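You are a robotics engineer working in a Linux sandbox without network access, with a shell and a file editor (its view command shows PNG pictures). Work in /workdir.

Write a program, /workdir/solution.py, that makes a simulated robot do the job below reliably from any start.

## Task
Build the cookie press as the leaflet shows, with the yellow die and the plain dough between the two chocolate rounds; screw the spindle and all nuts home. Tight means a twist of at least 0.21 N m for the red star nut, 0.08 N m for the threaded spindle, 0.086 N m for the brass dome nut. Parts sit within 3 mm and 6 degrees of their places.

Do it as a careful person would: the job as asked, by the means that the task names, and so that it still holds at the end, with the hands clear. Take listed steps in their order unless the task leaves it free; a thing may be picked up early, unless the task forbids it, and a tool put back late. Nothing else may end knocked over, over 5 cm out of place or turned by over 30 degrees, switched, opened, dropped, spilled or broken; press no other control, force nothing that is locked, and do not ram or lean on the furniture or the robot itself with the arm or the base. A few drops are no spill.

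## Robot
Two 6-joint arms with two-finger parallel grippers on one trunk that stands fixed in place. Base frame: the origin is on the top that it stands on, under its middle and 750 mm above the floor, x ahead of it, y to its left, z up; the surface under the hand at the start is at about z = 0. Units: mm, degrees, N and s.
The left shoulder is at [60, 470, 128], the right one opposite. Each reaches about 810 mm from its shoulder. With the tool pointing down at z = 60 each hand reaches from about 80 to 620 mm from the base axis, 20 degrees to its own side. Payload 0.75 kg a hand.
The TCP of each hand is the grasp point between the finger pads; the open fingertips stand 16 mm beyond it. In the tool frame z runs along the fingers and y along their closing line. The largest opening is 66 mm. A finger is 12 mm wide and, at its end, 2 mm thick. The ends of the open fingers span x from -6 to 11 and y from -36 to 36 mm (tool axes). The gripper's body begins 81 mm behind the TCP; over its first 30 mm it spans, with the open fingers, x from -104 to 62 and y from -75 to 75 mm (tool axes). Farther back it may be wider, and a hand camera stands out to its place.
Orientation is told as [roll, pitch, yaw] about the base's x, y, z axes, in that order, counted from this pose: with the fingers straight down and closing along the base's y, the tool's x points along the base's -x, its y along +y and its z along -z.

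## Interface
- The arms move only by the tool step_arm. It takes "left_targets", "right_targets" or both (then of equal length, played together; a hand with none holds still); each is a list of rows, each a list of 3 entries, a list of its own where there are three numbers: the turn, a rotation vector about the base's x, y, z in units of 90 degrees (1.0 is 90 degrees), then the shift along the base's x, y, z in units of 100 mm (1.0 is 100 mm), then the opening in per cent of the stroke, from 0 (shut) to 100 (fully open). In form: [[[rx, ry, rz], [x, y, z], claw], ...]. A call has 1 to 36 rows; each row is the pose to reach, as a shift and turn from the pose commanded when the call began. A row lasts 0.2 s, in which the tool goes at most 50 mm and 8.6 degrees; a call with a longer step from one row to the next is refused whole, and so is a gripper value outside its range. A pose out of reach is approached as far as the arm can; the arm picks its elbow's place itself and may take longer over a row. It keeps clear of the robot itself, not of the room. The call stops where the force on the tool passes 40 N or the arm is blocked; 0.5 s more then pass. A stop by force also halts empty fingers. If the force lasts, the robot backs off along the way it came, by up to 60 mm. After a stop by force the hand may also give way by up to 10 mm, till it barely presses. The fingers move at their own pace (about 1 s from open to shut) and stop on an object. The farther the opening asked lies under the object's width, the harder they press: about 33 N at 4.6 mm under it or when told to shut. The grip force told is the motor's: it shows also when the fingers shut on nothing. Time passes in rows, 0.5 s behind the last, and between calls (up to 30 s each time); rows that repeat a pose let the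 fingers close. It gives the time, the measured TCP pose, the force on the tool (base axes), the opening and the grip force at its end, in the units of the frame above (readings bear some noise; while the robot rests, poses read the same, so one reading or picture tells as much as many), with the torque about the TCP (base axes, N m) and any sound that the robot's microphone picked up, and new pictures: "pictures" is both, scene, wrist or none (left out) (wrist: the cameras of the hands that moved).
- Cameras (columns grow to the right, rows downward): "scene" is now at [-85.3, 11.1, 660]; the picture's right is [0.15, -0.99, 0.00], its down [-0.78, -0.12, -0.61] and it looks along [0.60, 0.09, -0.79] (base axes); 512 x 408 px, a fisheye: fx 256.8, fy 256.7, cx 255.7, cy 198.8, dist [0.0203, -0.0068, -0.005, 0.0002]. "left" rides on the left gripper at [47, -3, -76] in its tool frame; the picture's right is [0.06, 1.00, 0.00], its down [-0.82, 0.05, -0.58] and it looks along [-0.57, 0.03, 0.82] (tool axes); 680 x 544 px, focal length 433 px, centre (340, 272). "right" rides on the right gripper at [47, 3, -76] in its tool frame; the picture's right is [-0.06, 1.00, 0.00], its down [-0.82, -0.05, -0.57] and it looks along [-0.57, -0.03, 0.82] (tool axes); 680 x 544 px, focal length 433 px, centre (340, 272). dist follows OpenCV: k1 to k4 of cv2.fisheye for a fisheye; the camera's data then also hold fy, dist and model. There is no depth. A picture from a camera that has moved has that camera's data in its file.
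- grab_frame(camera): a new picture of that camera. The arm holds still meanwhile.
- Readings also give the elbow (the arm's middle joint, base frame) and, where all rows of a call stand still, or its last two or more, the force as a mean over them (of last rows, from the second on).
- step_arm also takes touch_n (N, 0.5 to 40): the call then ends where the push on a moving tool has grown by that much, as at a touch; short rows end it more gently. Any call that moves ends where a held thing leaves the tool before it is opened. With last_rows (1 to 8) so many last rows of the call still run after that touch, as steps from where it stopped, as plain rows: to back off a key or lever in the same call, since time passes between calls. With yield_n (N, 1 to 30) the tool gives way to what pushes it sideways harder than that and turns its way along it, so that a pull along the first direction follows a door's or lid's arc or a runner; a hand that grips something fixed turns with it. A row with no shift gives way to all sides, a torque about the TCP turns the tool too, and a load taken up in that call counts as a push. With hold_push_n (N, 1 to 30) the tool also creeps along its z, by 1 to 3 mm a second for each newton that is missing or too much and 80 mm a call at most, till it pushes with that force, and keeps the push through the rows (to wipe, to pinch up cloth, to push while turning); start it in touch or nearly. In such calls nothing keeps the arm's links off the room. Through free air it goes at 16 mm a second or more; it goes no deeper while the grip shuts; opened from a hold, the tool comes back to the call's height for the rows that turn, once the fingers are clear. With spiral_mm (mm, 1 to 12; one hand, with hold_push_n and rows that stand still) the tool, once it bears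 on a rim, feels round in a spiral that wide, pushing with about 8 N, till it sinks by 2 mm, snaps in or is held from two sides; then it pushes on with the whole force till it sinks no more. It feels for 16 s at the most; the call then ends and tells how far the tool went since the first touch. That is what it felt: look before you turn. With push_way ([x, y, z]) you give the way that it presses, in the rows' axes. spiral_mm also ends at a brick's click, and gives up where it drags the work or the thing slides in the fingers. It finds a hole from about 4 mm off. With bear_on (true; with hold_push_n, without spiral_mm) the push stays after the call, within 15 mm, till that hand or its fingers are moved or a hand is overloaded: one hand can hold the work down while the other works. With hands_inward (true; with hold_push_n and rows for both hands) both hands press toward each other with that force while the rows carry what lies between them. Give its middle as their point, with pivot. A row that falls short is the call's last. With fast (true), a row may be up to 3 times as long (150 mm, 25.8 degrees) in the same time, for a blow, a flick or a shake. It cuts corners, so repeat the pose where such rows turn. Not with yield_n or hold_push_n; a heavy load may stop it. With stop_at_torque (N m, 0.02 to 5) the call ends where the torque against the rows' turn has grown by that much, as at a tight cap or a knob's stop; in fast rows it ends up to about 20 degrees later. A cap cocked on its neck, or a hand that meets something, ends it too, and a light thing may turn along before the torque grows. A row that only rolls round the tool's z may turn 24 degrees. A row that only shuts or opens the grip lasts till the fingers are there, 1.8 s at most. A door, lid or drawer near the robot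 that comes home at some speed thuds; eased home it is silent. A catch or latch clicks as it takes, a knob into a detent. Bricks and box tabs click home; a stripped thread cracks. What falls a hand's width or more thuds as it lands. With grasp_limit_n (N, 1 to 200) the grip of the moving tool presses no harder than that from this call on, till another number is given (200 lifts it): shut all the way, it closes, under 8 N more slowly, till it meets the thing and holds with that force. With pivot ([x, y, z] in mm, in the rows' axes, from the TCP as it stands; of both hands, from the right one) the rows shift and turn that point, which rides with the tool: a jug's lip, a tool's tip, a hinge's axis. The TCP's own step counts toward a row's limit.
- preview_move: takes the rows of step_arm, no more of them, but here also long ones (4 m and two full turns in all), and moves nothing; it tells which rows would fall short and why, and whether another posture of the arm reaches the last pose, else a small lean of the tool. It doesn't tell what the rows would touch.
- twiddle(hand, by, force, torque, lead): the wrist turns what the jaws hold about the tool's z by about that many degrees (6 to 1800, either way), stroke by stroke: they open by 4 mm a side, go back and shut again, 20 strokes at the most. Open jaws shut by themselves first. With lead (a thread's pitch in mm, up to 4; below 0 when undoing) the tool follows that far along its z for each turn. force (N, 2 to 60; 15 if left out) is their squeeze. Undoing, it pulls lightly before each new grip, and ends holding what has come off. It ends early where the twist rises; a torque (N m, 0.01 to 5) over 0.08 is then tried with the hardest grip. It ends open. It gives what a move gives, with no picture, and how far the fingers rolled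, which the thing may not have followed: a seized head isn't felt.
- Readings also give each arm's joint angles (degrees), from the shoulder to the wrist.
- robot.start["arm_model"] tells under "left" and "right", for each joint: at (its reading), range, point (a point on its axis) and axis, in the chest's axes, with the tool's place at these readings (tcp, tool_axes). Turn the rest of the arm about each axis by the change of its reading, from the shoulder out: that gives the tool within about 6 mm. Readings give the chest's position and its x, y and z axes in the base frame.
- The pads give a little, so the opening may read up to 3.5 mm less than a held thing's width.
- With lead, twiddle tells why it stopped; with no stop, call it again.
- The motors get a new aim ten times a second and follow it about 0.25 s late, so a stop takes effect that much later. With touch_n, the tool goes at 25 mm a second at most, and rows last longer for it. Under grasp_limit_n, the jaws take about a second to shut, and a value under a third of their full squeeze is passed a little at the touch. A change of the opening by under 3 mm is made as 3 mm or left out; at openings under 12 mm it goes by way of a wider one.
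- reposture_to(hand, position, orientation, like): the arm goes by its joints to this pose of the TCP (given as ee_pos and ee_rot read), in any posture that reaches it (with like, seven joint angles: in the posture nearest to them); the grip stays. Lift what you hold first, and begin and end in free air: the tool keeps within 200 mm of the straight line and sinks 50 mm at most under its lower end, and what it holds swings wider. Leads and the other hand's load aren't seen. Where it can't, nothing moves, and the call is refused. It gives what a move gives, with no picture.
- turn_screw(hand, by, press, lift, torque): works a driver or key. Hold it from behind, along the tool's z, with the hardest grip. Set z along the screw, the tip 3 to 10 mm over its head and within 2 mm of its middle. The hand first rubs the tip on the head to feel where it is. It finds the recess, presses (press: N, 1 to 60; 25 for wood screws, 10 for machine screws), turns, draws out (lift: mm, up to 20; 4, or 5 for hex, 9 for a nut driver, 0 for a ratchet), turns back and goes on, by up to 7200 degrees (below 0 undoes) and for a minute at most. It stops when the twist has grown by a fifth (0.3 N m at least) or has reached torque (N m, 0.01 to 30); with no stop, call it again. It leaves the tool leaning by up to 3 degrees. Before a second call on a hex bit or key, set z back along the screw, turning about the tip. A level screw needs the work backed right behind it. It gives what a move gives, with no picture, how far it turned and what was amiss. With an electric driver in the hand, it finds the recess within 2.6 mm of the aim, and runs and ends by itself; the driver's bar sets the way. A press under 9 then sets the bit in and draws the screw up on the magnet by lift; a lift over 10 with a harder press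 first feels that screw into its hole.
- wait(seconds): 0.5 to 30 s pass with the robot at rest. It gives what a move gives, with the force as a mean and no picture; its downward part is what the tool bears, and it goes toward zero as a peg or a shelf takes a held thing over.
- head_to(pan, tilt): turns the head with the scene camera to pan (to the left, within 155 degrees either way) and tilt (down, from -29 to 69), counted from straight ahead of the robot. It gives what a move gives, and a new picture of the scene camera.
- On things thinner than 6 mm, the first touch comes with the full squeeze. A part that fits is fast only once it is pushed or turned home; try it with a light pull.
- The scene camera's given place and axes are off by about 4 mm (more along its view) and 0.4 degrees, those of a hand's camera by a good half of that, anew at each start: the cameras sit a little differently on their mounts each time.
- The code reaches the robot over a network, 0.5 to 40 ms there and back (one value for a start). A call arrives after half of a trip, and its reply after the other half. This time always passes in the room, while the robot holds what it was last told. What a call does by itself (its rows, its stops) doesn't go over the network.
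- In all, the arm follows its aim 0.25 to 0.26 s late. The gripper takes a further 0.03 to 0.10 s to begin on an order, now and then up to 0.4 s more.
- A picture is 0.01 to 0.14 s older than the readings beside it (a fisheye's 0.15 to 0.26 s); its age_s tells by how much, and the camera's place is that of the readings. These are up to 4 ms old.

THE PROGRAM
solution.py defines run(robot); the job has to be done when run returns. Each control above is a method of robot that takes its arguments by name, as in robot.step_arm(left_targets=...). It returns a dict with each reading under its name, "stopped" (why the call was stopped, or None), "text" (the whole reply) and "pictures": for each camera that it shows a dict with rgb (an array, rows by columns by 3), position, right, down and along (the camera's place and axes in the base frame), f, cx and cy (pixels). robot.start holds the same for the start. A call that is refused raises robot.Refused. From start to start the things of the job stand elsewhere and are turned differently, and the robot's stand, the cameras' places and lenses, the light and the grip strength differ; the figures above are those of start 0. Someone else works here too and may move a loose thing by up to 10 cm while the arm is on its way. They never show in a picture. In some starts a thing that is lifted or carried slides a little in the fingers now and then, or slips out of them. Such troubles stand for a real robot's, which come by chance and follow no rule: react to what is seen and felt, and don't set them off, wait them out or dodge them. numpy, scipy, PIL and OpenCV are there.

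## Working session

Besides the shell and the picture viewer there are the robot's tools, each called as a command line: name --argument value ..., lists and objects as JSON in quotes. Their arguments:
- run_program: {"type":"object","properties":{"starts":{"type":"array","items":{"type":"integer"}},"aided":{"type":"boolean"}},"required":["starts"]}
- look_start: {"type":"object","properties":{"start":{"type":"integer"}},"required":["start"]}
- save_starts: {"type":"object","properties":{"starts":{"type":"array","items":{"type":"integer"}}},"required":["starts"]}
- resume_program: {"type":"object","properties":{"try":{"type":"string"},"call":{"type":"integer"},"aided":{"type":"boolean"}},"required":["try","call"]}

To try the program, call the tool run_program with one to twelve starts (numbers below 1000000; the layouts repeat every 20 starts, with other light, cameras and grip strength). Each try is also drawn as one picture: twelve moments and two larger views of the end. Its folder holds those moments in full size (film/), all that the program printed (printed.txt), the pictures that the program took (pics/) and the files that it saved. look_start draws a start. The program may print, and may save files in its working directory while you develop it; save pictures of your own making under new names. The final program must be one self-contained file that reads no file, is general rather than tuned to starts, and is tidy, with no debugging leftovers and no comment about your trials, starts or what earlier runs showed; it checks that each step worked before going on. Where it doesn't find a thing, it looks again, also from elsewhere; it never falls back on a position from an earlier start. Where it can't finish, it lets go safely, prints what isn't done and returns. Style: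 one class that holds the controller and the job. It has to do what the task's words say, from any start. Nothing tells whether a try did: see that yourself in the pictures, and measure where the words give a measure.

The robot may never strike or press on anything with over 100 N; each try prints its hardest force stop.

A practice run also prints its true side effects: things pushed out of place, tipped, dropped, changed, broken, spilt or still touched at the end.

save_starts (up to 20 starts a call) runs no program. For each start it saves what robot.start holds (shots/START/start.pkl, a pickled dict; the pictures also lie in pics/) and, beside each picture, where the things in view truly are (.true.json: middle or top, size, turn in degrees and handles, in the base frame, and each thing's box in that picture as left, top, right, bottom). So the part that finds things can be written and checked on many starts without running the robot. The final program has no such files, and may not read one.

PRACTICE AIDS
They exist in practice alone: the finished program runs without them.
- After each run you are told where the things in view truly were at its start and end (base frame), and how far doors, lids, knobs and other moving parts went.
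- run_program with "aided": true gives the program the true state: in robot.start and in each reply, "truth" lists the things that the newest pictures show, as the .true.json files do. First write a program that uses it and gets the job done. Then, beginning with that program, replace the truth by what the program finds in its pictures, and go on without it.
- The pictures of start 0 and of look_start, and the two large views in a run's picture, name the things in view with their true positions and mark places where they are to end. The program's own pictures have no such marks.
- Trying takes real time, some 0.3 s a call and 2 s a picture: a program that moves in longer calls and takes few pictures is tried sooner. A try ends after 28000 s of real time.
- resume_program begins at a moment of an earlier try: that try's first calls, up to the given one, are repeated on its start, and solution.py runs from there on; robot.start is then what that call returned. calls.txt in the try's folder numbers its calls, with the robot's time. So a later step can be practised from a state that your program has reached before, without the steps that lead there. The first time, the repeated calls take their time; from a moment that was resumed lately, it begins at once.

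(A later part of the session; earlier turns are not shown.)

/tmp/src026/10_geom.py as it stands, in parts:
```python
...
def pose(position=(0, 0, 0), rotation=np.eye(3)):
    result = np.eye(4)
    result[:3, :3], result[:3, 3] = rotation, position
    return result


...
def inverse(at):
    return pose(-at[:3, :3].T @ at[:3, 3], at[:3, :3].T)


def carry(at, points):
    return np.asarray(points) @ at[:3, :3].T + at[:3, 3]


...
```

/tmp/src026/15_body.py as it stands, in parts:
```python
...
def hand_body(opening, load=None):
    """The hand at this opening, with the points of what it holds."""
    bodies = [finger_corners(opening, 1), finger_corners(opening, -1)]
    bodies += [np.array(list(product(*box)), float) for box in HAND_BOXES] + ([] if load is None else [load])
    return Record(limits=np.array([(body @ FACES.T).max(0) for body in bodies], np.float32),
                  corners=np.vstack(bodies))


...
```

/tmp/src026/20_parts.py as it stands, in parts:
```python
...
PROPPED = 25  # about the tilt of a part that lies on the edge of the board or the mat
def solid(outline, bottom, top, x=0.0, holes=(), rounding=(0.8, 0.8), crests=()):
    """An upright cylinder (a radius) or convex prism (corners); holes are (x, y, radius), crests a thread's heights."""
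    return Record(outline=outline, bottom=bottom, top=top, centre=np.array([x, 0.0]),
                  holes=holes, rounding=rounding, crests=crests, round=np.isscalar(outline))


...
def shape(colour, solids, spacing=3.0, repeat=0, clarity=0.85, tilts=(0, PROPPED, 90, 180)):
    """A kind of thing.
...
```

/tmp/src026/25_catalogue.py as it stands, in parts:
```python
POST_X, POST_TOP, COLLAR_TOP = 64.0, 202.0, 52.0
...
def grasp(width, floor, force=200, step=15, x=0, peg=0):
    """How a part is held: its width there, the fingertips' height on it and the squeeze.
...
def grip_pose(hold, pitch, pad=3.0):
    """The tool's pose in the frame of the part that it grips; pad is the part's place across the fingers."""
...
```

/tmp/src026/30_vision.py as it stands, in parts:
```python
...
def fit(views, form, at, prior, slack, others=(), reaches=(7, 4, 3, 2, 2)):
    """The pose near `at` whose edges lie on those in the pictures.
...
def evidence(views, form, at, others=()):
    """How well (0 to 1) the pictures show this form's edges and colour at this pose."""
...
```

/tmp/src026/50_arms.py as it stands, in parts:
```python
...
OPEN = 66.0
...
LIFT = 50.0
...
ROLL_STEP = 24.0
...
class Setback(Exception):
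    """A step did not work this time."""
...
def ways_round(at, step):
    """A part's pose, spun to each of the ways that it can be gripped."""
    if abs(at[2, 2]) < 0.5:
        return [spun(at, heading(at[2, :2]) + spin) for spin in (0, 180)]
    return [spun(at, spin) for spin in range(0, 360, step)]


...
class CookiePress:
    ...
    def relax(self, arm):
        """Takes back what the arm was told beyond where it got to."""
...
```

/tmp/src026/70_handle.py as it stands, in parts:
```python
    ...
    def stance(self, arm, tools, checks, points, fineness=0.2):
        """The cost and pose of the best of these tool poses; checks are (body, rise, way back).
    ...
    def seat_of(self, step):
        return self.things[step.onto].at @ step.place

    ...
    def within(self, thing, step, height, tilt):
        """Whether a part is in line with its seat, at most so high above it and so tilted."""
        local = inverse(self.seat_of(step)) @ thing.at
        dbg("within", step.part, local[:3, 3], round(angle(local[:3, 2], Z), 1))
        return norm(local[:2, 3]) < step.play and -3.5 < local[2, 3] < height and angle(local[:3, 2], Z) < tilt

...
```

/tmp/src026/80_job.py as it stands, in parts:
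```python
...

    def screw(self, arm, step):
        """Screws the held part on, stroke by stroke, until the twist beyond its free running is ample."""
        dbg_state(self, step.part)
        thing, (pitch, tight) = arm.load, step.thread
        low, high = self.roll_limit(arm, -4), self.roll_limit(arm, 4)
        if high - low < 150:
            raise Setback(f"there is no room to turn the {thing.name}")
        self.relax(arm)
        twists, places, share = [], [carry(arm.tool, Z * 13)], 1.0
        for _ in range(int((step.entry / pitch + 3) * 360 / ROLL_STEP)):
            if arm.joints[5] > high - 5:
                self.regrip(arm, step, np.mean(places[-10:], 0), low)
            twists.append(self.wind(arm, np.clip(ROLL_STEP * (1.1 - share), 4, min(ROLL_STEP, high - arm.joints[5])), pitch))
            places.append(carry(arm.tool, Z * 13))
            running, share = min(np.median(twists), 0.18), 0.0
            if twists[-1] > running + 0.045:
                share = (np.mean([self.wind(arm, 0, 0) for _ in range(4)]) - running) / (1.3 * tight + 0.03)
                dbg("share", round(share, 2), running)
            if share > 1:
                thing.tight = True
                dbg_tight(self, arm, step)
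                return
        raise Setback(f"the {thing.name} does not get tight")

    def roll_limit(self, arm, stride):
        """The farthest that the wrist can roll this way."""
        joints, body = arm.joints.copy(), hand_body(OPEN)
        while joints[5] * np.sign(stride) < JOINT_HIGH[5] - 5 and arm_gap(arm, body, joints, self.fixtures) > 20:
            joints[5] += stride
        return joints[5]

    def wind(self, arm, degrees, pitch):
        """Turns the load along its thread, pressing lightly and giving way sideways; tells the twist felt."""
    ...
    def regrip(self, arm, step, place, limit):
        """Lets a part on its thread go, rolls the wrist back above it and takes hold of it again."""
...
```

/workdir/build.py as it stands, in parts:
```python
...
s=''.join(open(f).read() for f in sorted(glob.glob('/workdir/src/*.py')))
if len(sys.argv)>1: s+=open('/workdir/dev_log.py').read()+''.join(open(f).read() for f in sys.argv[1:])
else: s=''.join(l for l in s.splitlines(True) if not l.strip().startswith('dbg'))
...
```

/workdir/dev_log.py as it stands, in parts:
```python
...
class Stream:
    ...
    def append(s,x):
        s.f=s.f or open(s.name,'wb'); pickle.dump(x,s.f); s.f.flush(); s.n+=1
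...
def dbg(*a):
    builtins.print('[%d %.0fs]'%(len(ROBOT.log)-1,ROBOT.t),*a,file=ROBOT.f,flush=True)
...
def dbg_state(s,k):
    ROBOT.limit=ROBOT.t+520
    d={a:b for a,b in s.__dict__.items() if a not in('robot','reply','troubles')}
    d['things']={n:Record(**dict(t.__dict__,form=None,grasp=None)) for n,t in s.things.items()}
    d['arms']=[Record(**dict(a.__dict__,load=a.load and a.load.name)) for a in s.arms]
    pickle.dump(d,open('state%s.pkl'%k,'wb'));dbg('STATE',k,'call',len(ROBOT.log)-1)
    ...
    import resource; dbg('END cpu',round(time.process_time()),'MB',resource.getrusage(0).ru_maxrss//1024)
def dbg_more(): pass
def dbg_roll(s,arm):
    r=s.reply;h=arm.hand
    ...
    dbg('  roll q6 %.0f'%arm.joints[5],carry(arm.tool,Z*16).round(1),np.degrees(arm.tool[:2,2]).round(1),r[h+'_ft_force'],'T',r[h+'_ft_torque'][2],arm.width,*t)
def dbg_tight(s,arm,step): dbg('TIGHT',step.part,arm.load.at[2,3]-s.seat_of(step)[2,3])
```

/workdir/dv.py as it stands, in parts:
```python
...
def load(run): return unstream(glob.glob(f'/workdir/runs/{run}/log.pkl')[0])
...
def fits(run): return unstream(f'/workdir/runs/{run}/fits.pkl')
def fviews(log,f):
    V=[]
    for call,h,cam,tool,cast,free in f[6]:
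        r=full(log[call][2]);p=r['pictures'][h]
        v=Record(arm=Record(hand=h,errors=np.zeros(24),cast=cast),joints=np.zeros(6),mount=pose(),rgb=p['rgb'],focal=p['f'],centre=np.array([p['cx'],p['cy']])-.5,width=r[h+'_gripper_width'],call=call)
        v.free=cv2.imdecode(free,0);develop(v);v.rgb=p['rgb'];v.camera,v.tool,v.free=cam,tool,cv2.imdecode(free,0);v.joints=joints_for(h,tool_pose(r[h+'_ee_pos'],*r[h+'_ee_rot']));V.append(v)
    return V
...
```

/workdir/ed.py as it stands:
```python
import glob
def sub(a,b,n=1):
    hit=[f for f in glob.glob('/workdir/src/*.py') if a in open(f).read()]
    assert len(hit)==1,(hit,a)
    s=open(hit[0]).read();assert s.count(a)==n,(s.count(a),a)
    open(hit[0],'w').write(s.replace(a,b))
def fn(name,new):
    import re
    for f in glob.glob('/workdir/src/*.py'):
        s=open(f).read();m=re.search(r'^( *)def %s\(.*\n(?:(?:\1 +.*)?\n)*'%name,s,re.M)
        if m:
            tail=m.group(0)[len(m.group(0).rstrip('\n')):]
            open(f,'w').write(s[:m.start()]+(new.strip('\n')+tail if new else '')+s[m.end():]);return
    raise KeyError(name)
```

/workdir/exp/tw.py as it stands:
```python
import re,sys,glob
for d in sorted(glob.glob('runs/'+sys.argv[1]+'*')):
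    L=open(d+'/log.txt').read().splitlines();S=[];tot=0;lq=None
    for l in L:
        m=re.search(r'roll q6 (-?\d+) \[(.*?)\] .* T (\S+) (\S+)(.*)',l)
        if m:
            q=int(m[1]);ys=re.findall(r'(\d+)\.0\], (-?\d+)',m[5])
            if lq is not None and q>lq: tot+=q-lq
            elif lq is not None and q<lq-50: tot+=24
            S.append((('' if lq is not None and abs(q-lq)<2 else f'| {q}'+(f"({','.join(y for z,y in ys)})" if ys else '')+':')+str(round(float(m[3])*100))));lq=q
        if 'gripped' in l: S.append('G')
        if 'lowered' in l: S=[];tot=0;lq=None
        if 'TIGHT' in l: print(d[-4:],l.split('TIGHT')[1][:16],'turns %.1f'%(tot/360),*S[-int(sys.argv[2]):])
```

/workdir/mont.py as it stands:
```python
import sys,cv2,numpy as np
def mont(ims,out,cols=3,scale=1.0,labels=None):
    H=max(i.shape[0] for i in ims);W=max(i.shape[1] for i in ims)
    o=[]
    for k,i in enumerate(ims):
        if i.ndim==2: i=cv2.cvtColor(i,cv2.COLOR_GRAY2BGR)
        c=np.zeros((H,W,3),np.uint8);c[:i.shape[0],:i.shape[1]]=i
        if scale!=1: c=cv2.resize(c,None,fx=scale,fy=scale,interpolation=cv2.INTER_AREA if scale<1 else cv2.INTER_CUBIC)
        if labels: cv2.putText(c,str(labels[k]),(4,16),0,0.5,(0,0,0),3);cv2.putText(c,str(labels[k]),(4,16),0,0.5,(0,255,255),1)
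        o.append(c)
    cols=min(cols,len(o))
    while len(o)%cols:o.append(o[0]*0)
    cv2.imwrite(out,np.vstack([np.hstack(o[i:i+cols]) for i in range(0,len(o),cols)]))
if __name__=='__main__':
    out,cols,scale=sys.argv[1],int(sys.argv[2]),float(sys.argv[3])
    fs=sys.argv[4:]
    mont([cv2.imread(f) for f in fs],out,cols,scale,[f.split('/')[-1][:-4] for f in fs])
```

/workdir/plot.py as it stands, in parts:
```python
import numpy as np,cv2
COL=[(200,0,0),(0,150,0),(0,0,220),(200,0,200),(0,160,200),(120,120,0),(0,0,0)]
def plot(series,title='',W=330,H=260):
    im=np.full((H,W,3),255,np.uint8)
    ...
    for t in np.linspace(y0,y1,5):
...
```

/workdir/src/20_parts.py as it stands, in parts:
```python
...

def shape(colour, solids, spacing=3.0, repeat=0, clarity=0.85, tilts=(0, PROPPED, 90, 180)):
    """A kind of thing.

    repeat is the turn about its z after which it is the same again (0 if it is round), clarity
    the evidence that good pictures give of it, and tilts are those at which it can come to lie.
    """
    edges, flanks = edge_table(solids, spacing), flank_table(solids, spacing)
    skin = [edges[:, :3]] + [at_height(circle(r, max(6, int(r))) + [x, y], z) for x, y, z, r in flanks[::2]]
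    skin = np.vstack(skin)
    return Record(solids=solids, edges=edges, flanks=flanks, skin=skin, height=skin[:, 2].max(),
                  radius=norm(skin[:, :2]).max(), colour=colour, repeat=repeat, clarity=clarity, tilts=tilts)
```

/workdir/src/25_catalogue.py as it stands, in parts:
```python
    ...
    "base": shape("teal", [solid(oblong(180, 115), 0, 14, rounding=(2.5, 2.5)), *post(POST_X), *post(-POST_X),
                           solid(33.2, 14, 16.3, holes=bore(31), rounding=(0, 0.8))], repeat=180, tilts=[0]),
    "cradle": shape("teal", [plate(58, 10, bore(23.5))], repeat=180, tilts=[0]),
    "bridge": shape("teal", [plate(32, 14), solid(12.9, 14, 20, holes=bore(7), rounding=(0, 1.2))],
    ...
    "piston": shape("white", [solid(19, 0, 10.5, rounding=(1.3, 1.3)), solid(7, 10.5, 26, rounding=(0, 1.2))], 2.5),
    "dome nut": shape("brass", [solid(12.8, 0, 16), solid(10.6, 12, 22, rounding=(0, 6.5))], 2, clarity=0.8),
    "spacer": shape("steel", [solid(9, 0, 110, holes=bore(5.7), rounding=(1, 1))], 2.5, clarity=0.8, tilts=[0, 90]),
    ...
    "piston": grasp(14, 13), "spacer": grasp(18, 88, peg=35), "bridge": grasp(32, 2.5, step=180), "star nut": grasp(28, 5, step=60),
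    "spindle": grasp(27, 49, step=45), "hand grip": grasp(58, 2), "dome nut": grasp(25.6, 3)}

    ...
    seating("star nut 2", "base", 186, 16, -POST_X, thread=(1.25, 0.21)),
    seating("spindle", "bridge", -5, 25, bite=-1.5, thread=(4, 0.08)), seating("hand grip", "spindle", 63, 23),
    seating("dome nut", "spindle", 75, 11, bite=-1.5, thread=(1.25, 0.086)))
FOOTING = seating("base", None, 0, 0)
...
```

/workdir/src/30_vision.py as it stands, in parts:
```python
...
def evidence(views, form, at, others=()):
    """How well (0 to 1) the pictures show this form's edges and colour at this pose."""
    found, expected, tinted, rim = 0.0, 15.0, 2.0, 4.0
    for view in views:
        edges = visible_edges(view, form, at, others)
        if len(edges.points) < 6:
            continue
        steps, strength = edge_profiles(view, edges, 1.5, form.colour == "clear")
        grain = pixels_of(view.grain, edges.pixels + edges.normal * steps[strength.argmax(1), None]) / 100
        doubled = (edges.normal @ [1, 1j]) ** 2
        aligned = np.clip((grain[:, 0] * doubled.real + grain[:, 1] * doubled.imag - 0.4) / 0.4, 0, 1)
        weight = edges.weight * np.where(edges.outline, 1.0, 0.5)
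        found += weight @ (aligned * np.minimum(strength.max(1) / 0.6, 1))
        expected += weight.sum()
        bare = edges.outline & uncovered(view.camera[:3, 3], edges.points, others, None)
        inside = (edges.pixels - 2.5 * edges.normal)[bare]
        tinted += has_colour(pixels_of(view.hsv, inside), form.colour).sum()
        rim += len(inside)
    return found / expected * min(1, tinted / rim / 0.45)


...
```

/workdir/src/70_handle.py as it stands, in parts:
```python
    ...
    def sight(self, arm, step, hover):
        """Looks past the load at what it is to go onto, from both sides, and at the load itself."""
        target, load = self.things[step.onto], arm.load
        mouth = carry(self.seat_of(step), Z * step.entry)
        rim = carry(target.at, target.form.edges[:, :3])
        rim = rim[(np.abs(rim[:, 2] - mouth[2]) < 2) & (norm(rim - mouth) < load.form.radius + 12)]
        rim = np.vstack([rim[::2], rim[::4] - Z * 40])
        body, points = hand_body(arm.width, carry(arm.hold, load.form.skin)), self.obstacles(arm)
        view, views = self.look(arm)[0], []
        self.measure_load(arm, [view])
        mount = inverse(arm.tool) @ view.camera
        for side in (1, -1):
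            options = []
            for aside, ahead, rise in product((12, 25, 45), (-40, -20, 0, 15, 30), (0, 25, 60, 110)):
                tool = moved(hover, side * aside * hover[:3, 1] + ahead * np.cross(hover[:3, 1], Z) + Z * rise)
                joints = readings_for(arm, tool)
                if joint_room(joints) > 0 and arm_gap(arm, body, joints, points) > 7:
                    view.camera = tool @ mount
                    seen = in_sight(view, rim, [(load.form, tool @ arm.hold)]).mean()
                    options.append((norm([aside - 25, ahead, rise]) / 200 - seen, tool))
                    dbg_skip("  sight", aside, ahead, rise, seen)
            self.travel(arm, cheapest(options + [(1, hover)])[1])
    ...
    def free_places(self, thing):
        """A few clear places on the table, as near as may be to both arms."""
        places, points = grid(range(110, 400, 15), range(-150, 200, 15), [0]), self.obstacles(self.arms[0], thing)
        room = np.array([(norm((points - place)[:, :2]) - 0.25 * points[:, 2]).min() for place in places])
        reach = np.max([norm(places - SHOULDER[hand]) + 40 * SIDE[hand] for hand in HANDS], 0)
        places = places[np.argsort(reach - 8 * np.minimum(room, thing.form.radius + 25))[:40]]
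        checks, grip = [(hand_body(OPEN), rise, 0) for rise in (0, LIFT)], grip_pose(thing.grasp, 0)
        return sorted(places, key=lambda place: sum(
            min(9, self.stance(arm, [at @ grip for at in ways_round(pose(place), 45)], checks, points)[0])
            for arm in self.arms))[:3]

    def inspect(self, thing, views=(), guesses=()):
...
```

View /workdir/v/a.png

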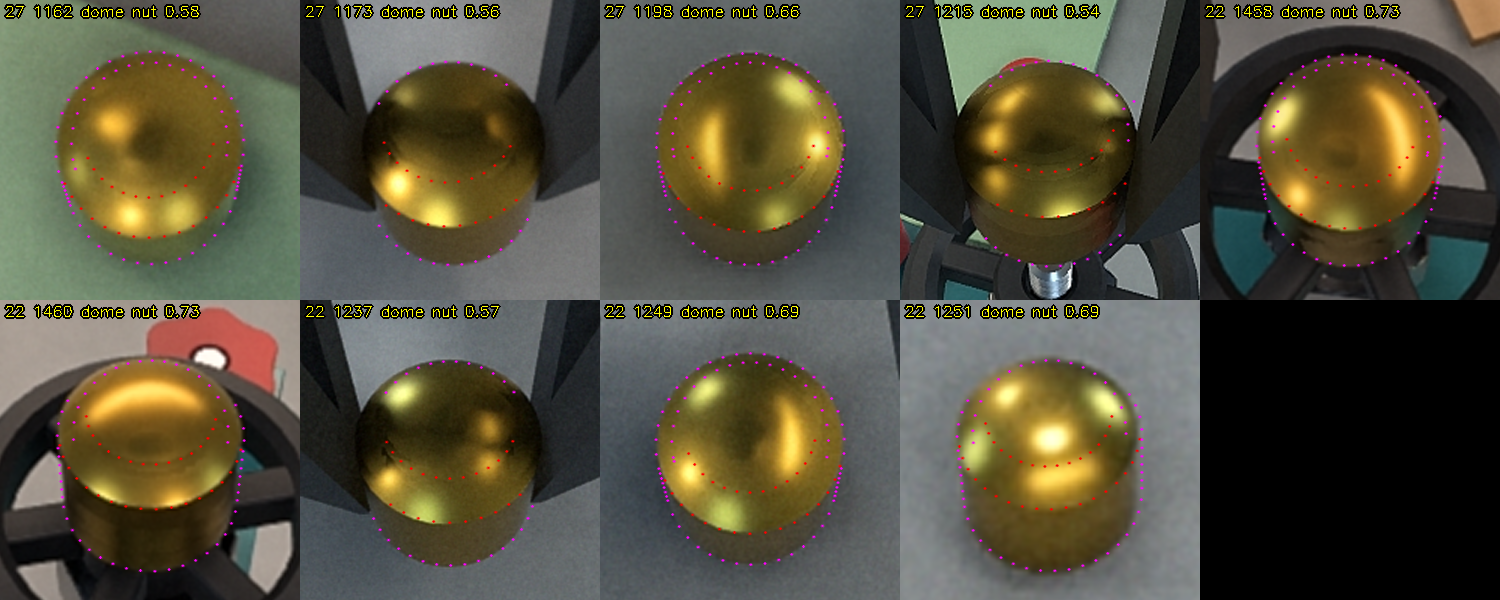

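```bash
cd /workdir && cat > /tmp/a.py <<'E'
from dv import *
S=[]
for n in (22,24,27):
    run=f'026_start{n}';log=load(run);last=0
    for f in fits(run):
        if f[1]=='dome nut':
            V=fviews(log,f);held=V[0].width<27
            if held and f[0]-last<3 and S[-1][3]: last=f[0];continue
            S.append((V,f[2],f[3],held));last=f[0]
for r,h,r2,ro in ((12.8,16,10.6,.8),(12.5,16,10.6,.8),(12.5,16,10.6,.3),(12.5,15.4,10.6,.3),(12.3,15.4,10.6,.3),(12.3,16,10.6,.3),(12.4,15.6,10,.3)):
    fm=shape("brass",[solid(r,0,h,rounding=(ro,ro)),solid(r2,12,22,rounding=(0,6.5))],2);E=[];Dz=[]
    for V,a,b,held in S:
        at=fit(V,fm,b,a,[3,3,3,.5,.5,1],reaches=(7,5,4,3,3,2,2,2)) if held else fit(V,fm,b,b,[3,3,.4,.2,.2,1])
        E.append(evidence(V,fm,at))
        if held: Dz.append(at[2,3]-a[2,3])
    print(r,h,r2,ro,np.mean(E).round(3),np.array(Dz))
E
./py /tmp/a.py
```

```text
12.8 16 10.6 0.8 0.639 [ 1.87  2.4  -0.27  1.1   2.87  2.34]
12.5 16 10.6 0.8 0.634 [2.72 3.25 0.09 2.19 3.77 3.19]
12.5 16 10.6 0.3 0.64 [ 2.16  2.95 -0.19  1.63  0.98  2.85]
12.5 15.4 10.6 0.3 0.626 [ 2.28  2.75 -0.24  1.72  3.31  2.6 ]
12.3 15.4 10.6 0.3 0.626 [2.88 3.39 0.02 2.12 3.85 3.03]
12.3 16 10.6 0.3 0.639 [2.72 3.46 0.05 1.89 2.24 3.37]
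12.4 15.6 10 0.3 0.614 [4.01 4.51 0.51 3.19 5.   4.17]
```

```bash
cd /workdir && sed -i 's/^for r,h,r2,ro in .*/for r,h,r2,ro in ((12.5,16,11.4,.3),(12.5,16,12,.3),(12.5,15.4,11.4,.3),(12.6,16,11.4,.1),(12.5,16.5,11.4,.2),(12.7,16,11.2,.3),(12.5,16,11.7,0)):/' /tmp/a.py && ./py /tmp/a.py
```

```text
12.5 16 11.4 0.3 0.69 [ 0.78  0.88 -0.99 -0.33  1.18  1.28]
12.5 16 12 0.3 0.689 [-0.47 -0.58 -1.65 -1.48  0.42 -0.33]
12.5 15.4 11.4 0.3 0.673 [ 0.64  0.7  -1.   -0.37  1.23  1.15]
12.6 16 11.4 0.1 0.698 [ 0.11  0.43 -1.2  -0.99  0.43  0.82]
12.5 16.5 11.4 0.2 0.701 [ 0.26  0.61 -1.05 -0.86  0.57  0.77]
12.7 16 11.2 0.3 0.677 [ 0.53  0.81 -1.01 -0.62  0.36  1.13]
12.5 16 11.7 0 0.714 [ 0.14  0.29 -1.48 -1.    0.47  0.24]
```

```bash
cd /workdir && cat > /tmp/e.py <<'E'
from ed import *
sub('[solid(12.8, 0, 16), solid(10.6, 12, 22, rounding=(0, 6.5))], 2, clarity=0.8),','[solid(12.5, 0, 16, rounding=(0, 0)), solid(11.7, 12, 22, rounding=(0, 6.5))],\n                      2, clarity=0.8),')
sub('grasp(25.6, 3)','grasp(25, 3)')
sub('"spindle", 75, 11, bite=-1.5,','"spindle", 75.5, 11, bite=1,')
sub('"bridge", -5, 25, bite=-1.5,','"bridge", -4.5, 24.5,')
# tint of the base only below the posts
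sub("clarity=0.85, tilts=(0, PROPPED, 90, 180)):","clarity=0.85, tilts=(0, PROPPED, 90, 180), painted=np.inf):")
sub("""and tilts are those at which it can come to lie.
""","""and tilts are those at which it can come to lie.
    It has its colour up to the height `painted`.
""")
sub("clarity=clarity, tilts=tilts)","clarity=clarity, tilts=tilts,\n                  painted=painted)")
sub("rounding=(0, 0.8))], repeat=180, tilts=[0]),","rounding=(0, 0.8))],\n                  repeat=180, tilts=[0], painted=COLLAR_TOP),")
sub("""edges.points, others, None)
""","""edges.points, others, None)
        bare &= carry(inverse(at), edges.points)[:, 2] < form.painted
""")
sub("(-40, -20, 0, 15, 30), (0, 25, 60, 110)","(-60, -40, -20, 0, 15, 30), (0, 25, 60, 110)")
sub("np.vstack([rim[::2], rim[::4] - Z * 40])","np.vstack([rim[::2], rim[::4] - Z * min(step.entry, 70)])")
sub("""        checks, grip = [(hand_body(OPEN), rise, 0) for rise in (0, LIFT)], grip_pose(thing.grasp, 0)
        return sorted(places, key=lambda place: sum(
            min(9, self.stance(arm, [at @ grip for at in ways_round(pose(place), 45)], checks, points)[0])
            for arm in self.arms))[:3]
""","""        checks = [(hand_body(OPEN), rise, 0) for rise in (0, LIFT)]
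        grips = grip_pose(thing.grasp, 0), grip_pose(thing.grasp, -25)  # the left hand does the screwing
        return sorted(places, key=lambda place: sum(
            min(9, self.stance(arm, [at @ grip for at in ways_round(pose(place), 45)], checks, points)[0])
            for arm, grip in zip(self.arms, grips)))[:3]
""")
fn("screw",'''
    def screw(self, arm, step):
        """Screws the held part on, stroke by stroke, until the twist beyond its free running is ample."""
        dbg_state(self, step.part)
        thing, (pitch, tight) = arm.load, step.thread
        low, high = self.roll_limit(arm, -4), self.roll_limit(arm, 4)
        if high - low < 150:
            raise Setback(f"there is no room to turn the {thing.name}")
        self.relax(arm)
        ample = 1.5 * tight + 0.07
        stride = min(ROLL_STEP, 65 * ample)
        twists, places, share = [], [carry(arm.tool, Z * 13)], 1.0
        for _ in range(int((step.entry / pitch + 2) * 360 / stride)):
            if arm.joints[5] > high - 5:
                self.regrip(arm, step, np.mean(places[-10:], 0), low)
            twists.append(self.wind(arm, np.clip(stride * (1.1 - share), 4, min(stride, high - arm.joints[5])), pitch))
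            places.append(carry(arm.tool, Z * 13))
            share = (twists[-1] - np.clip(np.median(twists), 0.05, 0.18)) / ample
            if share > 1:
                thing.tight = self.within(thing, step, 5, 8)
                dbg_tight(self, arm, step)
                return
        raise Setback(f"the {thing.name} does not get tight")
''')
sub("        dbg_more()\n","")
E
./py /tmp/e.py; python - <<'E'
s=open('/workdir/dev_log.py').read()
i=s.index('def dbg_tight')
s=s[:i]+'''def dbg_tight(s,arm,step):
    dbg('TIGHT',step.part,arm.load.at[2,3]-s.seat_of(step)[2,3])
    if PROBE and s.reply.get('truth') and step.part in ('spindle','dome nut'):
        def yaw():
            r=ROBOT.grab_frame(camera='scene');return [(x['name'][-7:],x['centre'][2],x['yaw']) for x in r.get('truth') or [] if 'spindle' in x['name'] or 'dome' in x['name'] or 'hand' in x['name']]
        dbg('PROBE before',yaw())
        s.regrip(arm,step,carry(arm.tool,Z*13),arm.joints[5]-50 if arm.joints[5]>0 else arm.joints[5]-1)
        dbg('PROBE after',yaw());T=[]
        for _ in range(10):
            T.append(s.wind(arm,2,0))
            if T[-1]>.26: break
        dbg('PROBE',T,yaw())
PROBE=True
'''
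open('/workdir/dev_log.py','w').write(s)
E
python mk.py 16 && python lint.py; ./lv 026_start22 | awk -F'[][ ]' '$2>108 && $2<137' | grep -v "settle\|review\|travel" | cut -c1-110|tail -9; grep -h "review" runs/026_*/log.txt | awk '{print $NF, $4,$5}' | sort -n | head -14 | tr '\n' ';'
```

```text
never used os
never used restore
never used dbg_more
[121 253s] stir 2.5 [0.91 0.35 -0.4]
[122 254s] feel [-0.65 -3.83 -3.76 -1.13 0.16 -0.05] 10.7 [-1.3,-5,1] 57.0
[123 257s] stir 3.5 [-1.18 0.1 -0.39]
[123 257s] entered dish -0.9 [-0.53 3.93 3.37 1.13 0.05 0.24]
[123 257s] lowered dish [-0.53 3.93 3.37 1.13 0.06 0.]
[129 268s] fit dish 0.81 [-0.09 4.6 2.02 2.82 0.87 -8.12] [168.45 59.89 15.59]
[129 268s] within dish [1.75 -4.26 2.03] 3.0
[129 268s] SETBACK dish the dish is not on its seat
[133 276s] fit base 0.86 [0.35 0.99 -0.62 0.06 -0.03 -0.02] [168.89 56.26 -1.05]
0.06 barrel 0.06;0.46 yellow die;0.55 blue die;0.59 red die;0.63 spacer 2;0.71 bridge 0.71;0.71 spindle 0.71;0.72 star nut;0.73 plain dough;0.73 spacer 2;0.74 plain dough;0.75 chocolate dough;0.75 chocolate dough;0.75 chocolate dough;
```

run_program --starts '[43,20,25,29,34,35]' --aided true

```text
start 43: the program ran to its end; ended at 2091 s after 1595 calls; force stops 0; side effects: none; picture: runs/027_start43/film.png
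truly, at the start (base frame, mm): cookie press base middle [395.0, 88.0, 101.0], turned 94.0 degrees; drip dish middle [267.0, -67.0, 18.0], turned -90.0 degrees; cradle plate middle [245.0, 389.0, 15.0], turned -85.0 degrees; brass die cup middle [345.0, -67.0, 25.0], turned -90.0 degrees; yellow flower die middle [267.0, -211.0, 15.0], turned -90.0 degrees; clear press barrel middle [421.0, -119.0, 50.0], turned 112.0 degrees; chocolate dough round middle [345.0, -139.0, 21.0], turned -90.0 degrees; plain dough round middle [362.0, -226.0, 21.0], turned 25.0 degrees; chocolate dough round middle [345.0, -283.0, 21.0], turned -90.0 degrees; white piston middle [454.0, -207.0, 23.0], turned -69.0 degrees; spacer tube middle [405.0, 460.0, 65.0], turned -85.0 degrees; spacer tube middle [409.0, 405.0, 65.0], turned -85.0 degrees; press bridge middle [323.0, 395.0, 20.0], turned -85.0 degrees; black hand grip middle [410.0, 277.0, 16.0], turned -85.0 degrees; red star nut middle [250.0, 260.0, 19.0], turned -85.0 degrees; red star nut middle [312.0, 265.0, 19.0], turned -85.0 degrees
truly, at the end (base frame, mm): cookie press base middle [139.0, 59.0, 101.0], turned 135.0 degrees; drip dish middle [139.0, 60.0, 22.0], turned -41.0 degrees; cradle plate middle [139.0, 60.0, 57.0], turned 135.0 degrees; brass die cup middle [139.0, 61.0, 67.0], turned -46.0 degrees; yellow flower die middle [139.0, 60.0, 69.0], turned -22.0 degrees; clear press barrel middle [138.0, 61.0, 114.0], turned 171.0 degrees; chocolate dough round middle [139.0, 59.0, 85.0], turned -55.0 degrees; plain dough round middle [137.0, 61.0, 107.0], turned 48.0 degrees; chocolate dough round middle [139.0, 62.0, 129.0], turned -55.0 degrees; white piston middle [138.0, 60.0, 153.0], turned -20.0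 degrees; spacer tube middle [94.0, 105.0, 117.0], turned -171.0 degrees; spacer tube middle [185.0, 13.0, 117.0], turned -144.0 degrees; press bridge middle [139.0, 58.0, 182.0], turned -46.0 degrees; black hand grip middle [139.0, 58.0, 238.0], turned -102.0 degrees; red star nut middle [184.0, 14.0, 194.0], turned -150.0 degrees; red star nut middle [94.0, 105.0, 194.0], turned -162.0 degrees
The cookie press is built.

start 20: the program ran to its end; ended at 2099 s after 1583 calls; force stops 0; side effects: none; picture: runs/027_start20/film.png
truly, at the start (base frame, mm): cookie press base middle [382.0, 96.0, 101.0], turned -152.0 degrees; drip dish middle [311.0, -70.0, 18.0], turned -90.0 degrees; cradle plate middle [307.0, 380.0, 15.0], turned 87.0 degrees; brass die cup middle [389.0, -71.0, 25.0], turned -90.0 degrees; yellow flower die middle [310.0, -214.0, 15.0], turned -90.0 degrees; clear press barrel middle [466.0, -147.0, 50.0], turned -128.0 degrees; chocolate dough round middle [376.0, -156.0, 21.0], turned -68.0 degrees; plain dough round middle [388.0, -215.0, 21.0], turned -90.0 degrees; chocolate dough round middle [387.0, -287.0, 21.0], turned -90.0 degrees; white piston middle [441.0, -218.0, 23.0], turned 93.0 degrees; spacer tube middle [480.0, 450.0, 65.0], turned -90.0 degrees; spacer tube middle [480.0, 395.0, 65.0], turned -90.0 degrees; press bridge middle [393.0, 392.0, 20.0], turned -90.0 degrees; black hand grip middle [470.0, 267.0, 16.0], turned -90.0 degrees; red star nut middle [310.0, 263.0, 19.0], turned -90.0 degrees; red star nut middle [404.0, 257.0, 19.0], turned -146.0 degrees
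truly, at the end (base frame, mm): cookie press base middle [164.0, 64.0, 101.0], turned 84.0 degrees; drip dish middle [163.0, 65.0, 22.0], turned -91.0 degrees; cradle plate middle [164.0, 64.0, 57.0], turned -95.0 degrees; brass die cup middle [164.0, 66.0, 67.0], turned -81.0 degrees; yellow flower die middle [164.0, 66.0, 69.0], turned -96.0 degrees; clear press barrel middle [165.0, 66.0, 114.0], turned -94.0 degrees; plain dough round middle [167.0, 66.0, 107.0], turned -58.0 degrees; chocolate dough round middle [165.0, 67.0, 129.0], turned -50.0 degrees; white piston middle [165.0, 66.0, 153.0], turned 135.0 degrees; spacer tube middle [170.0, 127.0, 117.0], turned -166.0 degrees; spacer tube middle [157.0, -1.0, 117.0], turned -143.0 degrees; press bridge middle [164.0, 64.0, 182.0], turned -96.0 degrees; black hand grip middle [164.0, 65.0, 238.0], turned -120.0 degrees; red star nut middle [170.0, 127.0, 194.0], turned -170.0 degrees; red star nut middle [157.0, 0.0, 194.0], turned 139.0 degrees; threaded spindle middle [164.0, 64.0, 211.0], turned -7.0 degrees
The cookie press is built.

start 25: the program ran to its end; ended at 2484 s after 1802 calls; force stops 0; side effects: none; picture: runs/027_start25/film.png
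truly, at the start (base frame, mm): cookie press base middle [395.0, 142.0, 101.0], turned -91.0 degrees; drip dish middle [238.0, 9.0, 18.0], turned 180.0 degrees; cradle plate middle [242.0, 525.0, 14.0], turned 127.0 degrees; brass die cup middle [345.0, -17.0, 25.0], turned -90.0 degrees; yellow flower die middle [267.0, -161.0, 15.0], turned -90.0 degrees; clear press barrel middle [423.0, -17.0, 50.0], turned -90.0 degrees; chocolate dough round middle [345.0, -89.0, 21.0], turned -90.0 degrees; plain dough round middle [360.0, -152.0, 21.0], turned 89.0 degrees; chocolate dough round middle [354.0, -221.0, 21.0], turned 83.0 degrees; white piston middle [426.0, -112.0, 23.0], turned -83.0 degrees; spacer tube middle [430.0, 500.0, 65.0], turned -90.0 degrees; spacer tube middle [430.0, 445.0, 65.0], turned -90.0 degrees; press bridge middle [343.0, 442.0, 20.0], turned -90.0 degrees; black hand grip middle [420.0, 317.0, 16.0], turned -90.0 degrees; red star nut middle [258.0, 333.0, 19.0], turned -173.0 degrees; red star nut middle [320.0, 329.0, 19.0], turned 132.0 degrees
truly, at the end (base frame, mm): cookie press base middle [173.0, 56.0, 101.0], turned -2.0 degrees; cradle plate middle [173.0, 56.0, 57.0], turned 178.0 degrees; brass die cup middle [175.0, 55.0, 67.0], turned -80.0 degrees; clear press barrel middle [174.0, 56.0, 114.0], turned -45.0 degrees; spacer tube middle [109.0, 58.0, 117.0], turned -171.0 degrees; press bridge middle [174.0, 57.0, 182.0], turned -2.0 degrees; black hand grip middle [173.0, 57.0, 238.0], turned -149.0 degrees; red star nut middle [109.0, 58.0, 194.0], turned 130.0 degrees; red star nut middle [237.0, 55.0, 194.0], turned 88.0 degrees; threaded spindle middle [174.0, 57.0, 211.0], turned 174.0 degrees; brass dome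 nut middle [174.0, 57.0, 255.0], turned 178.0 degrees; green tea towel middle [289.0, -409.0, 21.0], its own corners [[374.0, -512.0, 7.0], [255.0, -427.0, 1.0], [187.0, -326.0, 35.0], [401.0, -447.0, 18.0]], 19% lying open; press parts board middle [345.0, 405.0, 17.0], turned -90.0 degrees; blue bar die middle [281.0, -256.0, 15.0], turned -86.0 degrees; green pastry board middle [351.0, -143.0, 5.0], turned -86.0 degrees; red star die middle [271.0, -112.0, 15.0], turned -86.0 degrees
The cookie press is built.

start 29: the program ran to its end; ended at 1960 s after 1518 calls; force stops 0; side effects: none; picture: runs/027_start29/film.png
truly, at the start (base frame, mm): cookie press base middle [355.0, 6.0, 101.0], turned 9.0 degrees; drip dish middle [314.0, -144.0, 18.0], turned -120.0 degrees; cradle plate middle [315.0, 292.0, 15.0], turned -90.0 degrees; brass die cup middle [395.0, -167.0, 25.0], turned -90.0 degrees; yellow flower die middle [317.0, -311.0, 15.0], turned -90.0 degrees; clear press barrel middle [478.0, -196.0, 50.0], turned 166.0 degrees; chocolate dough round middle [378.0, -241.0, 21.0], turned -117.0 degrees; plain dough round middle [395.0, -311.0, 21.0], turned -90.0 degrees; chocolate dough round middle [395.0, -383.0, 21.0], turned -90.0 degrees; white piston middle [518.0, -322.0, 20.0], turned -143.0 degrees; spacer tube middle [480.0, 350.0, 65.0], turned -90.0 degrees; spacer tube middle [480.0, 295.0, 65.0], turned -90.0 degrees; press bridge middle [393.0, 292.0, 20.0], turned -90.0 degrees; black hand grip middle [470.0, 167.0, 16.0], turned -90.0 degrees; red star nut middle [310.0, 163.0, 19.0], turned -90.0 degrees; red star nut middle [383.0, 175.0, 19.0], turned -34.0 degrees
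truly, at the end (base frame, mm): cookie press base middle [168.0, 66.0, 101.0], turned -18.0 degrees; cradle plate middle [167.0, 67.0, 57.0], turned -18.0 degrees; brass die cup middle [167.0, 67.0, 67.0], turned 11.0 degrees; yellow flower die middle [166.0, 67.0, 69.0], turned 9.0 degrees; clear press barrel middle [167.0, 68.0, 114.0], turned -152.0 degrees; chocolate dough round middle [165.0, 67.0, 129.0], turned -63.0 degrees; plain dough round middle [166.0, 69.0, 107.0], turned -41.0 degrees; chocolate dough round middle [167.0, 68.0, 85.0], turned -17.0 degrees; white piston middle [167.0, 67.0, 153.0], turned -82.0 degrees; spacer tube middle [107.0, 86.0, 117.0], turned -145.0 degrees; spacer tube middle [228.0, 46.0, 117.0], turned -135.0 degrees; press bridge middle [168.0, 66.0, 182.0], turned -18.0 degrees; black hand grip middle [168.0, 66.0, 238.0], turned -118.0 degrees; red star nut middle [107.0, 86.0, 194.0], turned -172.0 degrees; red star nut middle [228.0, 47.0, 194.0], turned -84.0 degrees; threaded spindle middle [168.0, 66.0, 211.0], turned 169.0 degrees
The cookie press is built.

start 34: the program ran to its end; ended at 1750 s after 1121 calls; force stops 0; side effects: none; picture: runs/027_start34/film.png
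truly, at the start (base frame, mm): cookie press base middle [263.0, -20.0, 101.0], turned -169.0 degrees; drip dish middle [261.0, -168.0, 18.0], turned -90.0 degrees; cradle plate middle [249.0, 306.0, 15.0], turned 104.0 degrees; brass die cup middle [339.0, -168.0, 25.0], turned -90.0 degrees; yellow flower die middle [260.0, -312.0, 15.0], turned -90.0 degrees; clear press barrel middle [414.0, -215.0, 50.0], turned 41.0 degrees; chocolate dough round middle [328.0, -238.0, 21.0], turned -53.0 degrees; plain dough round middle [338.0, -312.0, 21.0], turned -90.0 degrees; chocolate dough round middle [322.0, -378.0, 21.0], turned -154.0 degrees; white piston middle [460.0, -374.0, 20.0], turned 48.0 degrees; spacer tube middle [430.0, 350.0, 65.0], turned -90.0 degrees; spacer tube middle [430.0, 295.0, 65.0], turned -90.0 degrees; press bridge middle [343.0, 292.0, 20.0], turned -90.0 degrees; black hand grip middle [396.0, 155.0, 16.0], turned 32.0 degrees; red star nut middle [260.0, 163.0, 19.0], turned -90.0 degrees; red star nut middle [311.0, 157.0, 19.0], turned -86.0 degrees
truly, at the end (base frame, mm): cookie press base middle [164.0, 52.0, 101.0], turned 155.0 degrees; cradle plate middle [164.0, 52.0, 57.0], turned 155.0 degrees; brass die cup middle [164.0, 52.0, 67.0], turned -81.0 degrees; clear press barrel middle [164.0, 53.0, 114.0], turned 139.0 degrees; white piston middle [164.0, 54.0, 153.0], turned 109.0 degrees; spacer tube middle [222.0, 25.0, 117.0], turned -141.0 degrees; spacer tube middle [107.0, 79.0, 117.0], turned -151.0 degrees; press bridge middle [164.0, 53.0, 182.0], turned -25.0 degrees; black hand grip middle [396.0, 155.0, 16.0], turned 32.0 degrees; red star nut middle [222.0, 25.0, 194.0], turned -148.0 degrees; red star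 nut middle [106.0, 79.0, 194.0], turned -162.0 degrees; threaded spindle middle [412.0, 402.0, 14.0], turned 130.0 degrees; brass dome nut middle [396.0, -369.0, 21.0], turned 84.0 degrees; blue bar die middle [259.0, -384.0, 15.0], turned -90.0 degrees; green tea towel middle [289.0, -559.0, 21.0], its own corners [[374.0, -662.0, 7.0], [255.0, -577.0, 1.0], [187.0, -476.0, 35.0], [402.0, -597.0, 18.0]], 19% lying open; red star die middle [260.0, -240.0, 15.0], turned -90.0 degrees
Gave up: the spindle cannot be gripped. Not in place: spindle, hand grip, dome nut.

start 35: the program ran to its end; ended at 1991 s after 1560 calls; force stops 0; side effects: none; picture: runs/027_start35/film.png
truly, at the start (base frame, mm): cookie press base middle [303.0, 105.0, 101.0], turned 163.0 degrees; drip dish middle [295.0, -60.0, 18.0], turned 42.0 degrees; cradle plate middle [293.0, 464.0, 15.0], turned -106.0 degrees; brass die cup middle [395.0, -67.0, 25.0], turned -90.0 degrees; yellow flower die middle [317.0, -211.0, 15.0], turned -90.0 degrees; clear press barrel middle [474.0, -94.0, 50.0], turned 179.0 degrees; chocolate dough round middle [395.0, -139.0, 21.0], turned -90.0 degrees; plain dough round middle [395.0, -211.0, 21.0], turned -90.0 degrees; chocolate dough round middle [395.0, -283.0, 21.0], turned -90.0 degrees; white piston middle [503.0, -200.0, 23.0], turned 49.0 degrees; spacer tube middle [480.0, 450.0, 65.0], turned -90.0 degrees; spacer tube middle [480.0, 395.0, 65.0], turned -90.0 degrees; press bridge middle [393.0, 392.0, 20.0], turned -90.0 degrees; black hand grip middle [472.0, 249.0, 16.0], turned -113.0 degrees; red star nut middle [324.0, 253.0, 19.0], turned -59.0 degrees; red star nut middle [400.0, 252.0, 19.0],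 turned -123.0 degrees
truly, at the end (base frame, mm): cookie press base middle [156.0, 44.0, 101.0], turned -161.0 degrees; cradle plate middle [156.0, 44.0, 57.0], turned 19.0 degrees; brass die cup middle [156.0, 45.0, 67.0], turned -72.0 degrees; yellow flower die middle [156.0, 45.0, 69.0], turned -48.0 degrees; clear press barrel middle [156.0, 44.0, 114.0], turned -179.0 degrees; chocolate dough round middle [155.0, 43.0, 85.0], turned -51.0 degrees; plain dough round middle [155.0, 45.0, 107.0], turned -50.0 degrees; chocolate dough round middle [156.0, 45.0, 129.0], turned -43.0 degrees; white piston middle [156.0, 44.0, 153.0], turned 102.0 degrees; spacer tube middle [95.0, 23.0, 117.0], turned -160.0 degrees; press bridge middle [156.0, 43.0, 182.0], turned -161.0 degrees; black hand grip middle [156.0, 43.0, 238.0], turned -164.0 degrees; red star nut middle [216.0, 65.0, 194.0], turned -84.0 degrees; red star nut middle [95.0, 23.0, 194.0], turned 152.0 degrees; threaded spindle middle [156.0, 43.0, 211.0], turned 31.0 degrees; brass dome nut middle [156.0, 43.0, 255.0], turned -79.0 degrees
The cookie press is built.
```

```bash
cd /workdir; cp -r src /tmp/src027; sed -i 's/SETBACK\\|ODD\\|TIGHT\\|Error\\|END\\|replanned/SETBACK\\|stops so far\\|sound\\|crack\\|Error\\|replanned/' sm; ./sm 027 9 | grep -v "is built" | sed 's/stopped in row .* the held thing left.*/SLIP/; s/ -1@.* 1@/ 1@/' | cut -c1-170; grep -h ODD runs/027_*/log.txt | grep -v "left the tool" | cut -c1-150 | sed 's/^[^O]*//' | sort | uniq -c | head -5; grep -h PROBE runs/027_*/log.txt | cut -c1-150 | head -18; sed -i "s/if 'TIGHT' in l: print/if 'TIGHT' in l and (len(sys.argv)<4 or re.search(sys.argv[3],l)): print/" exp/tw.py; python exp/tw.py 027 8 "spindle|dome|nut 1" | tr -d '|'
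```

```text
== 027_start20 1@348 2@419 3@471 4@543 5@597 6@652 7@706 8@766 9@818 10@896 11@968 12@1026 13@1234 14@1441 15@1714 16@1766 
== 027_start25 1@328 2@407 3@767 4@841 5@895 6@976 7@1032 8@1081 9@1136 10@1207 11@1283 12@1339 13@1560 14@1824 15@2094 16@2146 
[295 576s] SETBACK yellow die the cup is no longer there
[338 650s] replanned True
[363 682s] replanned False
[363 682s] SETBACK yellow die the yellow die has slid in the fingers
[520 944s] SETBACK chocolate dough 1 the chocolate dough 1 is not on its seat
[528 957s] SETBACK chocolate dough 1 the chocolate dough 1 is stuck out of reach
[989 1572s] SETBACK star nut 2 the star nut 2 is no longer there
== 027_start29 1@224 2@299 3@389 4@453 5@508 6@559 7@610 8@660 9@710 10@789 11@863 12@921 13@1115 14@1323 15@1592 16@1642 
[161 313s] SETBACK yellow die the yellow die is no longer there
== 027_start34 1@283 2@357 3@405 4@695 5@757 6@808 7@860 8@923 9@984 10@1059 11@1132 12@1191 13@1396 14@1615 
[263 535s] replanned True
[297 592s] SETBACK cup the cup sticks on its way down
[1070 1630s] SETBACK spindle the spindle cannot be gripped
[1080 1653s] SETBACK spindle the spindle cannot be gripped
[1090 1676s] SETBACK spindle the spindle cannot be gripped
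[1100 1698s] SETBACK spindle the spindle cannot be gripped
[1110 1722s] SETBACK spindle the spindle cannot be gripped
[1120 1746s] SETBACK spindle the spindle cannot be gripped
Gave up: the spindle cannot be gripped. Not in place: spindle, hand grip, dome nut.
== 027_start35 1@219 2@287 3@344 4@412 5@466 6@514 7@568 8@619 9@679 10@759 11@835 12@894 13@1097 14@1308 15@1589 16@1649 
[965 1350s] replanned True
== 027_start43 1@288 2@363 3@414 4@476 5@540 6@642 7@689 8@744 9@804 10@880 11@953 12@1025 13@1228 14@1439 15@1695 16@1756 
[313 553s] SETBACK chocolate dough 1 the chocolate dough 1 is no longer there
     30 ODD ['taken']
[1230 1694s] PROBE before [('nd grip', 16.0, -90.0)]
[1238 1705s] PROBE after [('nd grip', 16.0, -90.0)]
[1240 1705s] PROBE [0.68] [('nd grip', 16.0, -90.0)]
[1567 2073s] PROBE before [('nd grip', 238.0, -120.0)]
[1575 2083s] PROBE after [('nd grip', 238.0, -120.0)]
[1577 2084s] PROBE [0.4] [('nd grip', 238.0, -120.0)]
[1442 2072s] PROBE before [('nd grip', 16.0, -90.0)]
[1451 2084s] PROBE after [('nd grip', 16.0, -90.0)]
[1453 2085s] PROBE [0.52] [('nd grip', 16.0, -90.0)]
[1783 2457s] PROBE before [('nd grip', 238.0, -148.0), ('spindle', 211.0, 174.0), ('ome nut', 255.0, 178.0)]
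[1794 2470s] PROBE after [('nd grip', 238.0, -148.0), ('spindle', 211.0, 174.0), ('ome nut', 255.0, 178.0)]
[1796 2471s] PROBE [0.28] [('nd grip', 238.0, -149.0), ('spindle', 211.0, 174.0), ('ome nut', 255.0, 178.0)]
[1172 1570s] PROBE before [('spindle', 211.0, 169.0), ('ome nut', 21.0, -90.0)]
[1181 1581s] PROBE after [('spindle', 211.0, 169.0), ('ome nut', 21.0, -90.0)]
[1183 1581s] PROBE [0.74] [('spindle', 211.0, 169.0), ('ome nut', 21.0, -90.0)]
[1500 1932s] PROBE before [('nd grip', 238.0, -118.0), ('spindle', 211.0, 169.0)]
[1510 1944s] PROBE after [('nd grip', 238.0, -118.0), ('spindle', 211.0, 169.0)]
[1512 1944s] PROBE [0.41] [('nd grip', 238.0, -118.0), ('spindle', 211.0, 169.0)]
rt20  star nut 1 0.84 turns 6.0  -39(-35):9  -15(-59):8  10(-83):13  33(-107):13  57(-131):11  81(-154):34  93(-166):46  98(-170):53
rt20  spindle 0.16316 turns 4.2  131:15  141:10  153:13  164:18 G  -144:21  -137:26  -134:65
rt20  dome nut 0.8939 turns 6.2  -114:9  -101:11  -88:9  -75:9  -62:11  -50:22  -44:27  -40:37
rt25  star nut 1 1.81 turns 6.1  -42(-147):13  -18(-170):8  6(165):8  30(141):10  54(118):16  77(95):46  82(91):49  86(87):62
rt25  spindle 0.54175 turns 4.2  131:12  143:14  154:13  165:20 G  -144:25  -140:25  -137:49
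rt25  dome nut 1.1461 turns 6.3  117(174,-130):11  130(174,-143):7  143(174,-156):10  156(174,-169):12  166(174,-178):24 G  -160(174,-179):18  -151(174,178):33
rt29  star nut 1 1.50 turns 6.0  -62(-23):11  -38(-46):14  -14(-70):9  9(-94):11  33(-118):12  57(-142):13  81(-165):41  89(-173):53
rt29  spindle 1.03561 turns 4.2  141:13  153:10  165:19 G  -143:25  -138:29  -134:24  -130:69
rt29  dome nut 0.4816 turns 6.2  -126(169):11  -114(169):11  -101(169):9  -88(169):12  -75(169):14  -63(169):9  -50(169):9  -37(169):41
rt34  star nut 1 1.19 turns 6.1  -40(-45):14  -16(-69):10  8(-93):10  32(-117):11  55(-141):31  69(-154):49  73(-158):46  78(-162):58
rt35  star nut 1 0.75 turns 6.0  -62(53):12  -38(29):12  -14(5):10  9(-19):11  34(-43):10  57(-67):32  70(-79):45  75(-84):56
rt35  spindle -0.0393 turns 4.2  127:13  140:10  152:7  163:16 G  -142:21  -135:28  -131:40
rt35  dome nut 0.7244 turns 6.2  -129:12  -116:10  -103:12  -90:13  -78:15  -67:11  -54:12  -41:37
rt43  star nut 1 0.75 turns 6.0  -65(-17):12  -41(-41):7  -17(-65):10  7(-88):11  31(-113):9  55(-136):18  76(-158):46  81(-162):53
rt43  spindle 2.11011 turns 4.2  129:9  142:13  153:11  165:18 G  -142:23  -137:23  -133:66
rt43  dome nut 0.5819 turns 6.2  -139(82):13  -127(82):12  -115(82):7  -102(82):9  -89(82):9  -76(82):14  -65(82):8  -53(82):29
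```

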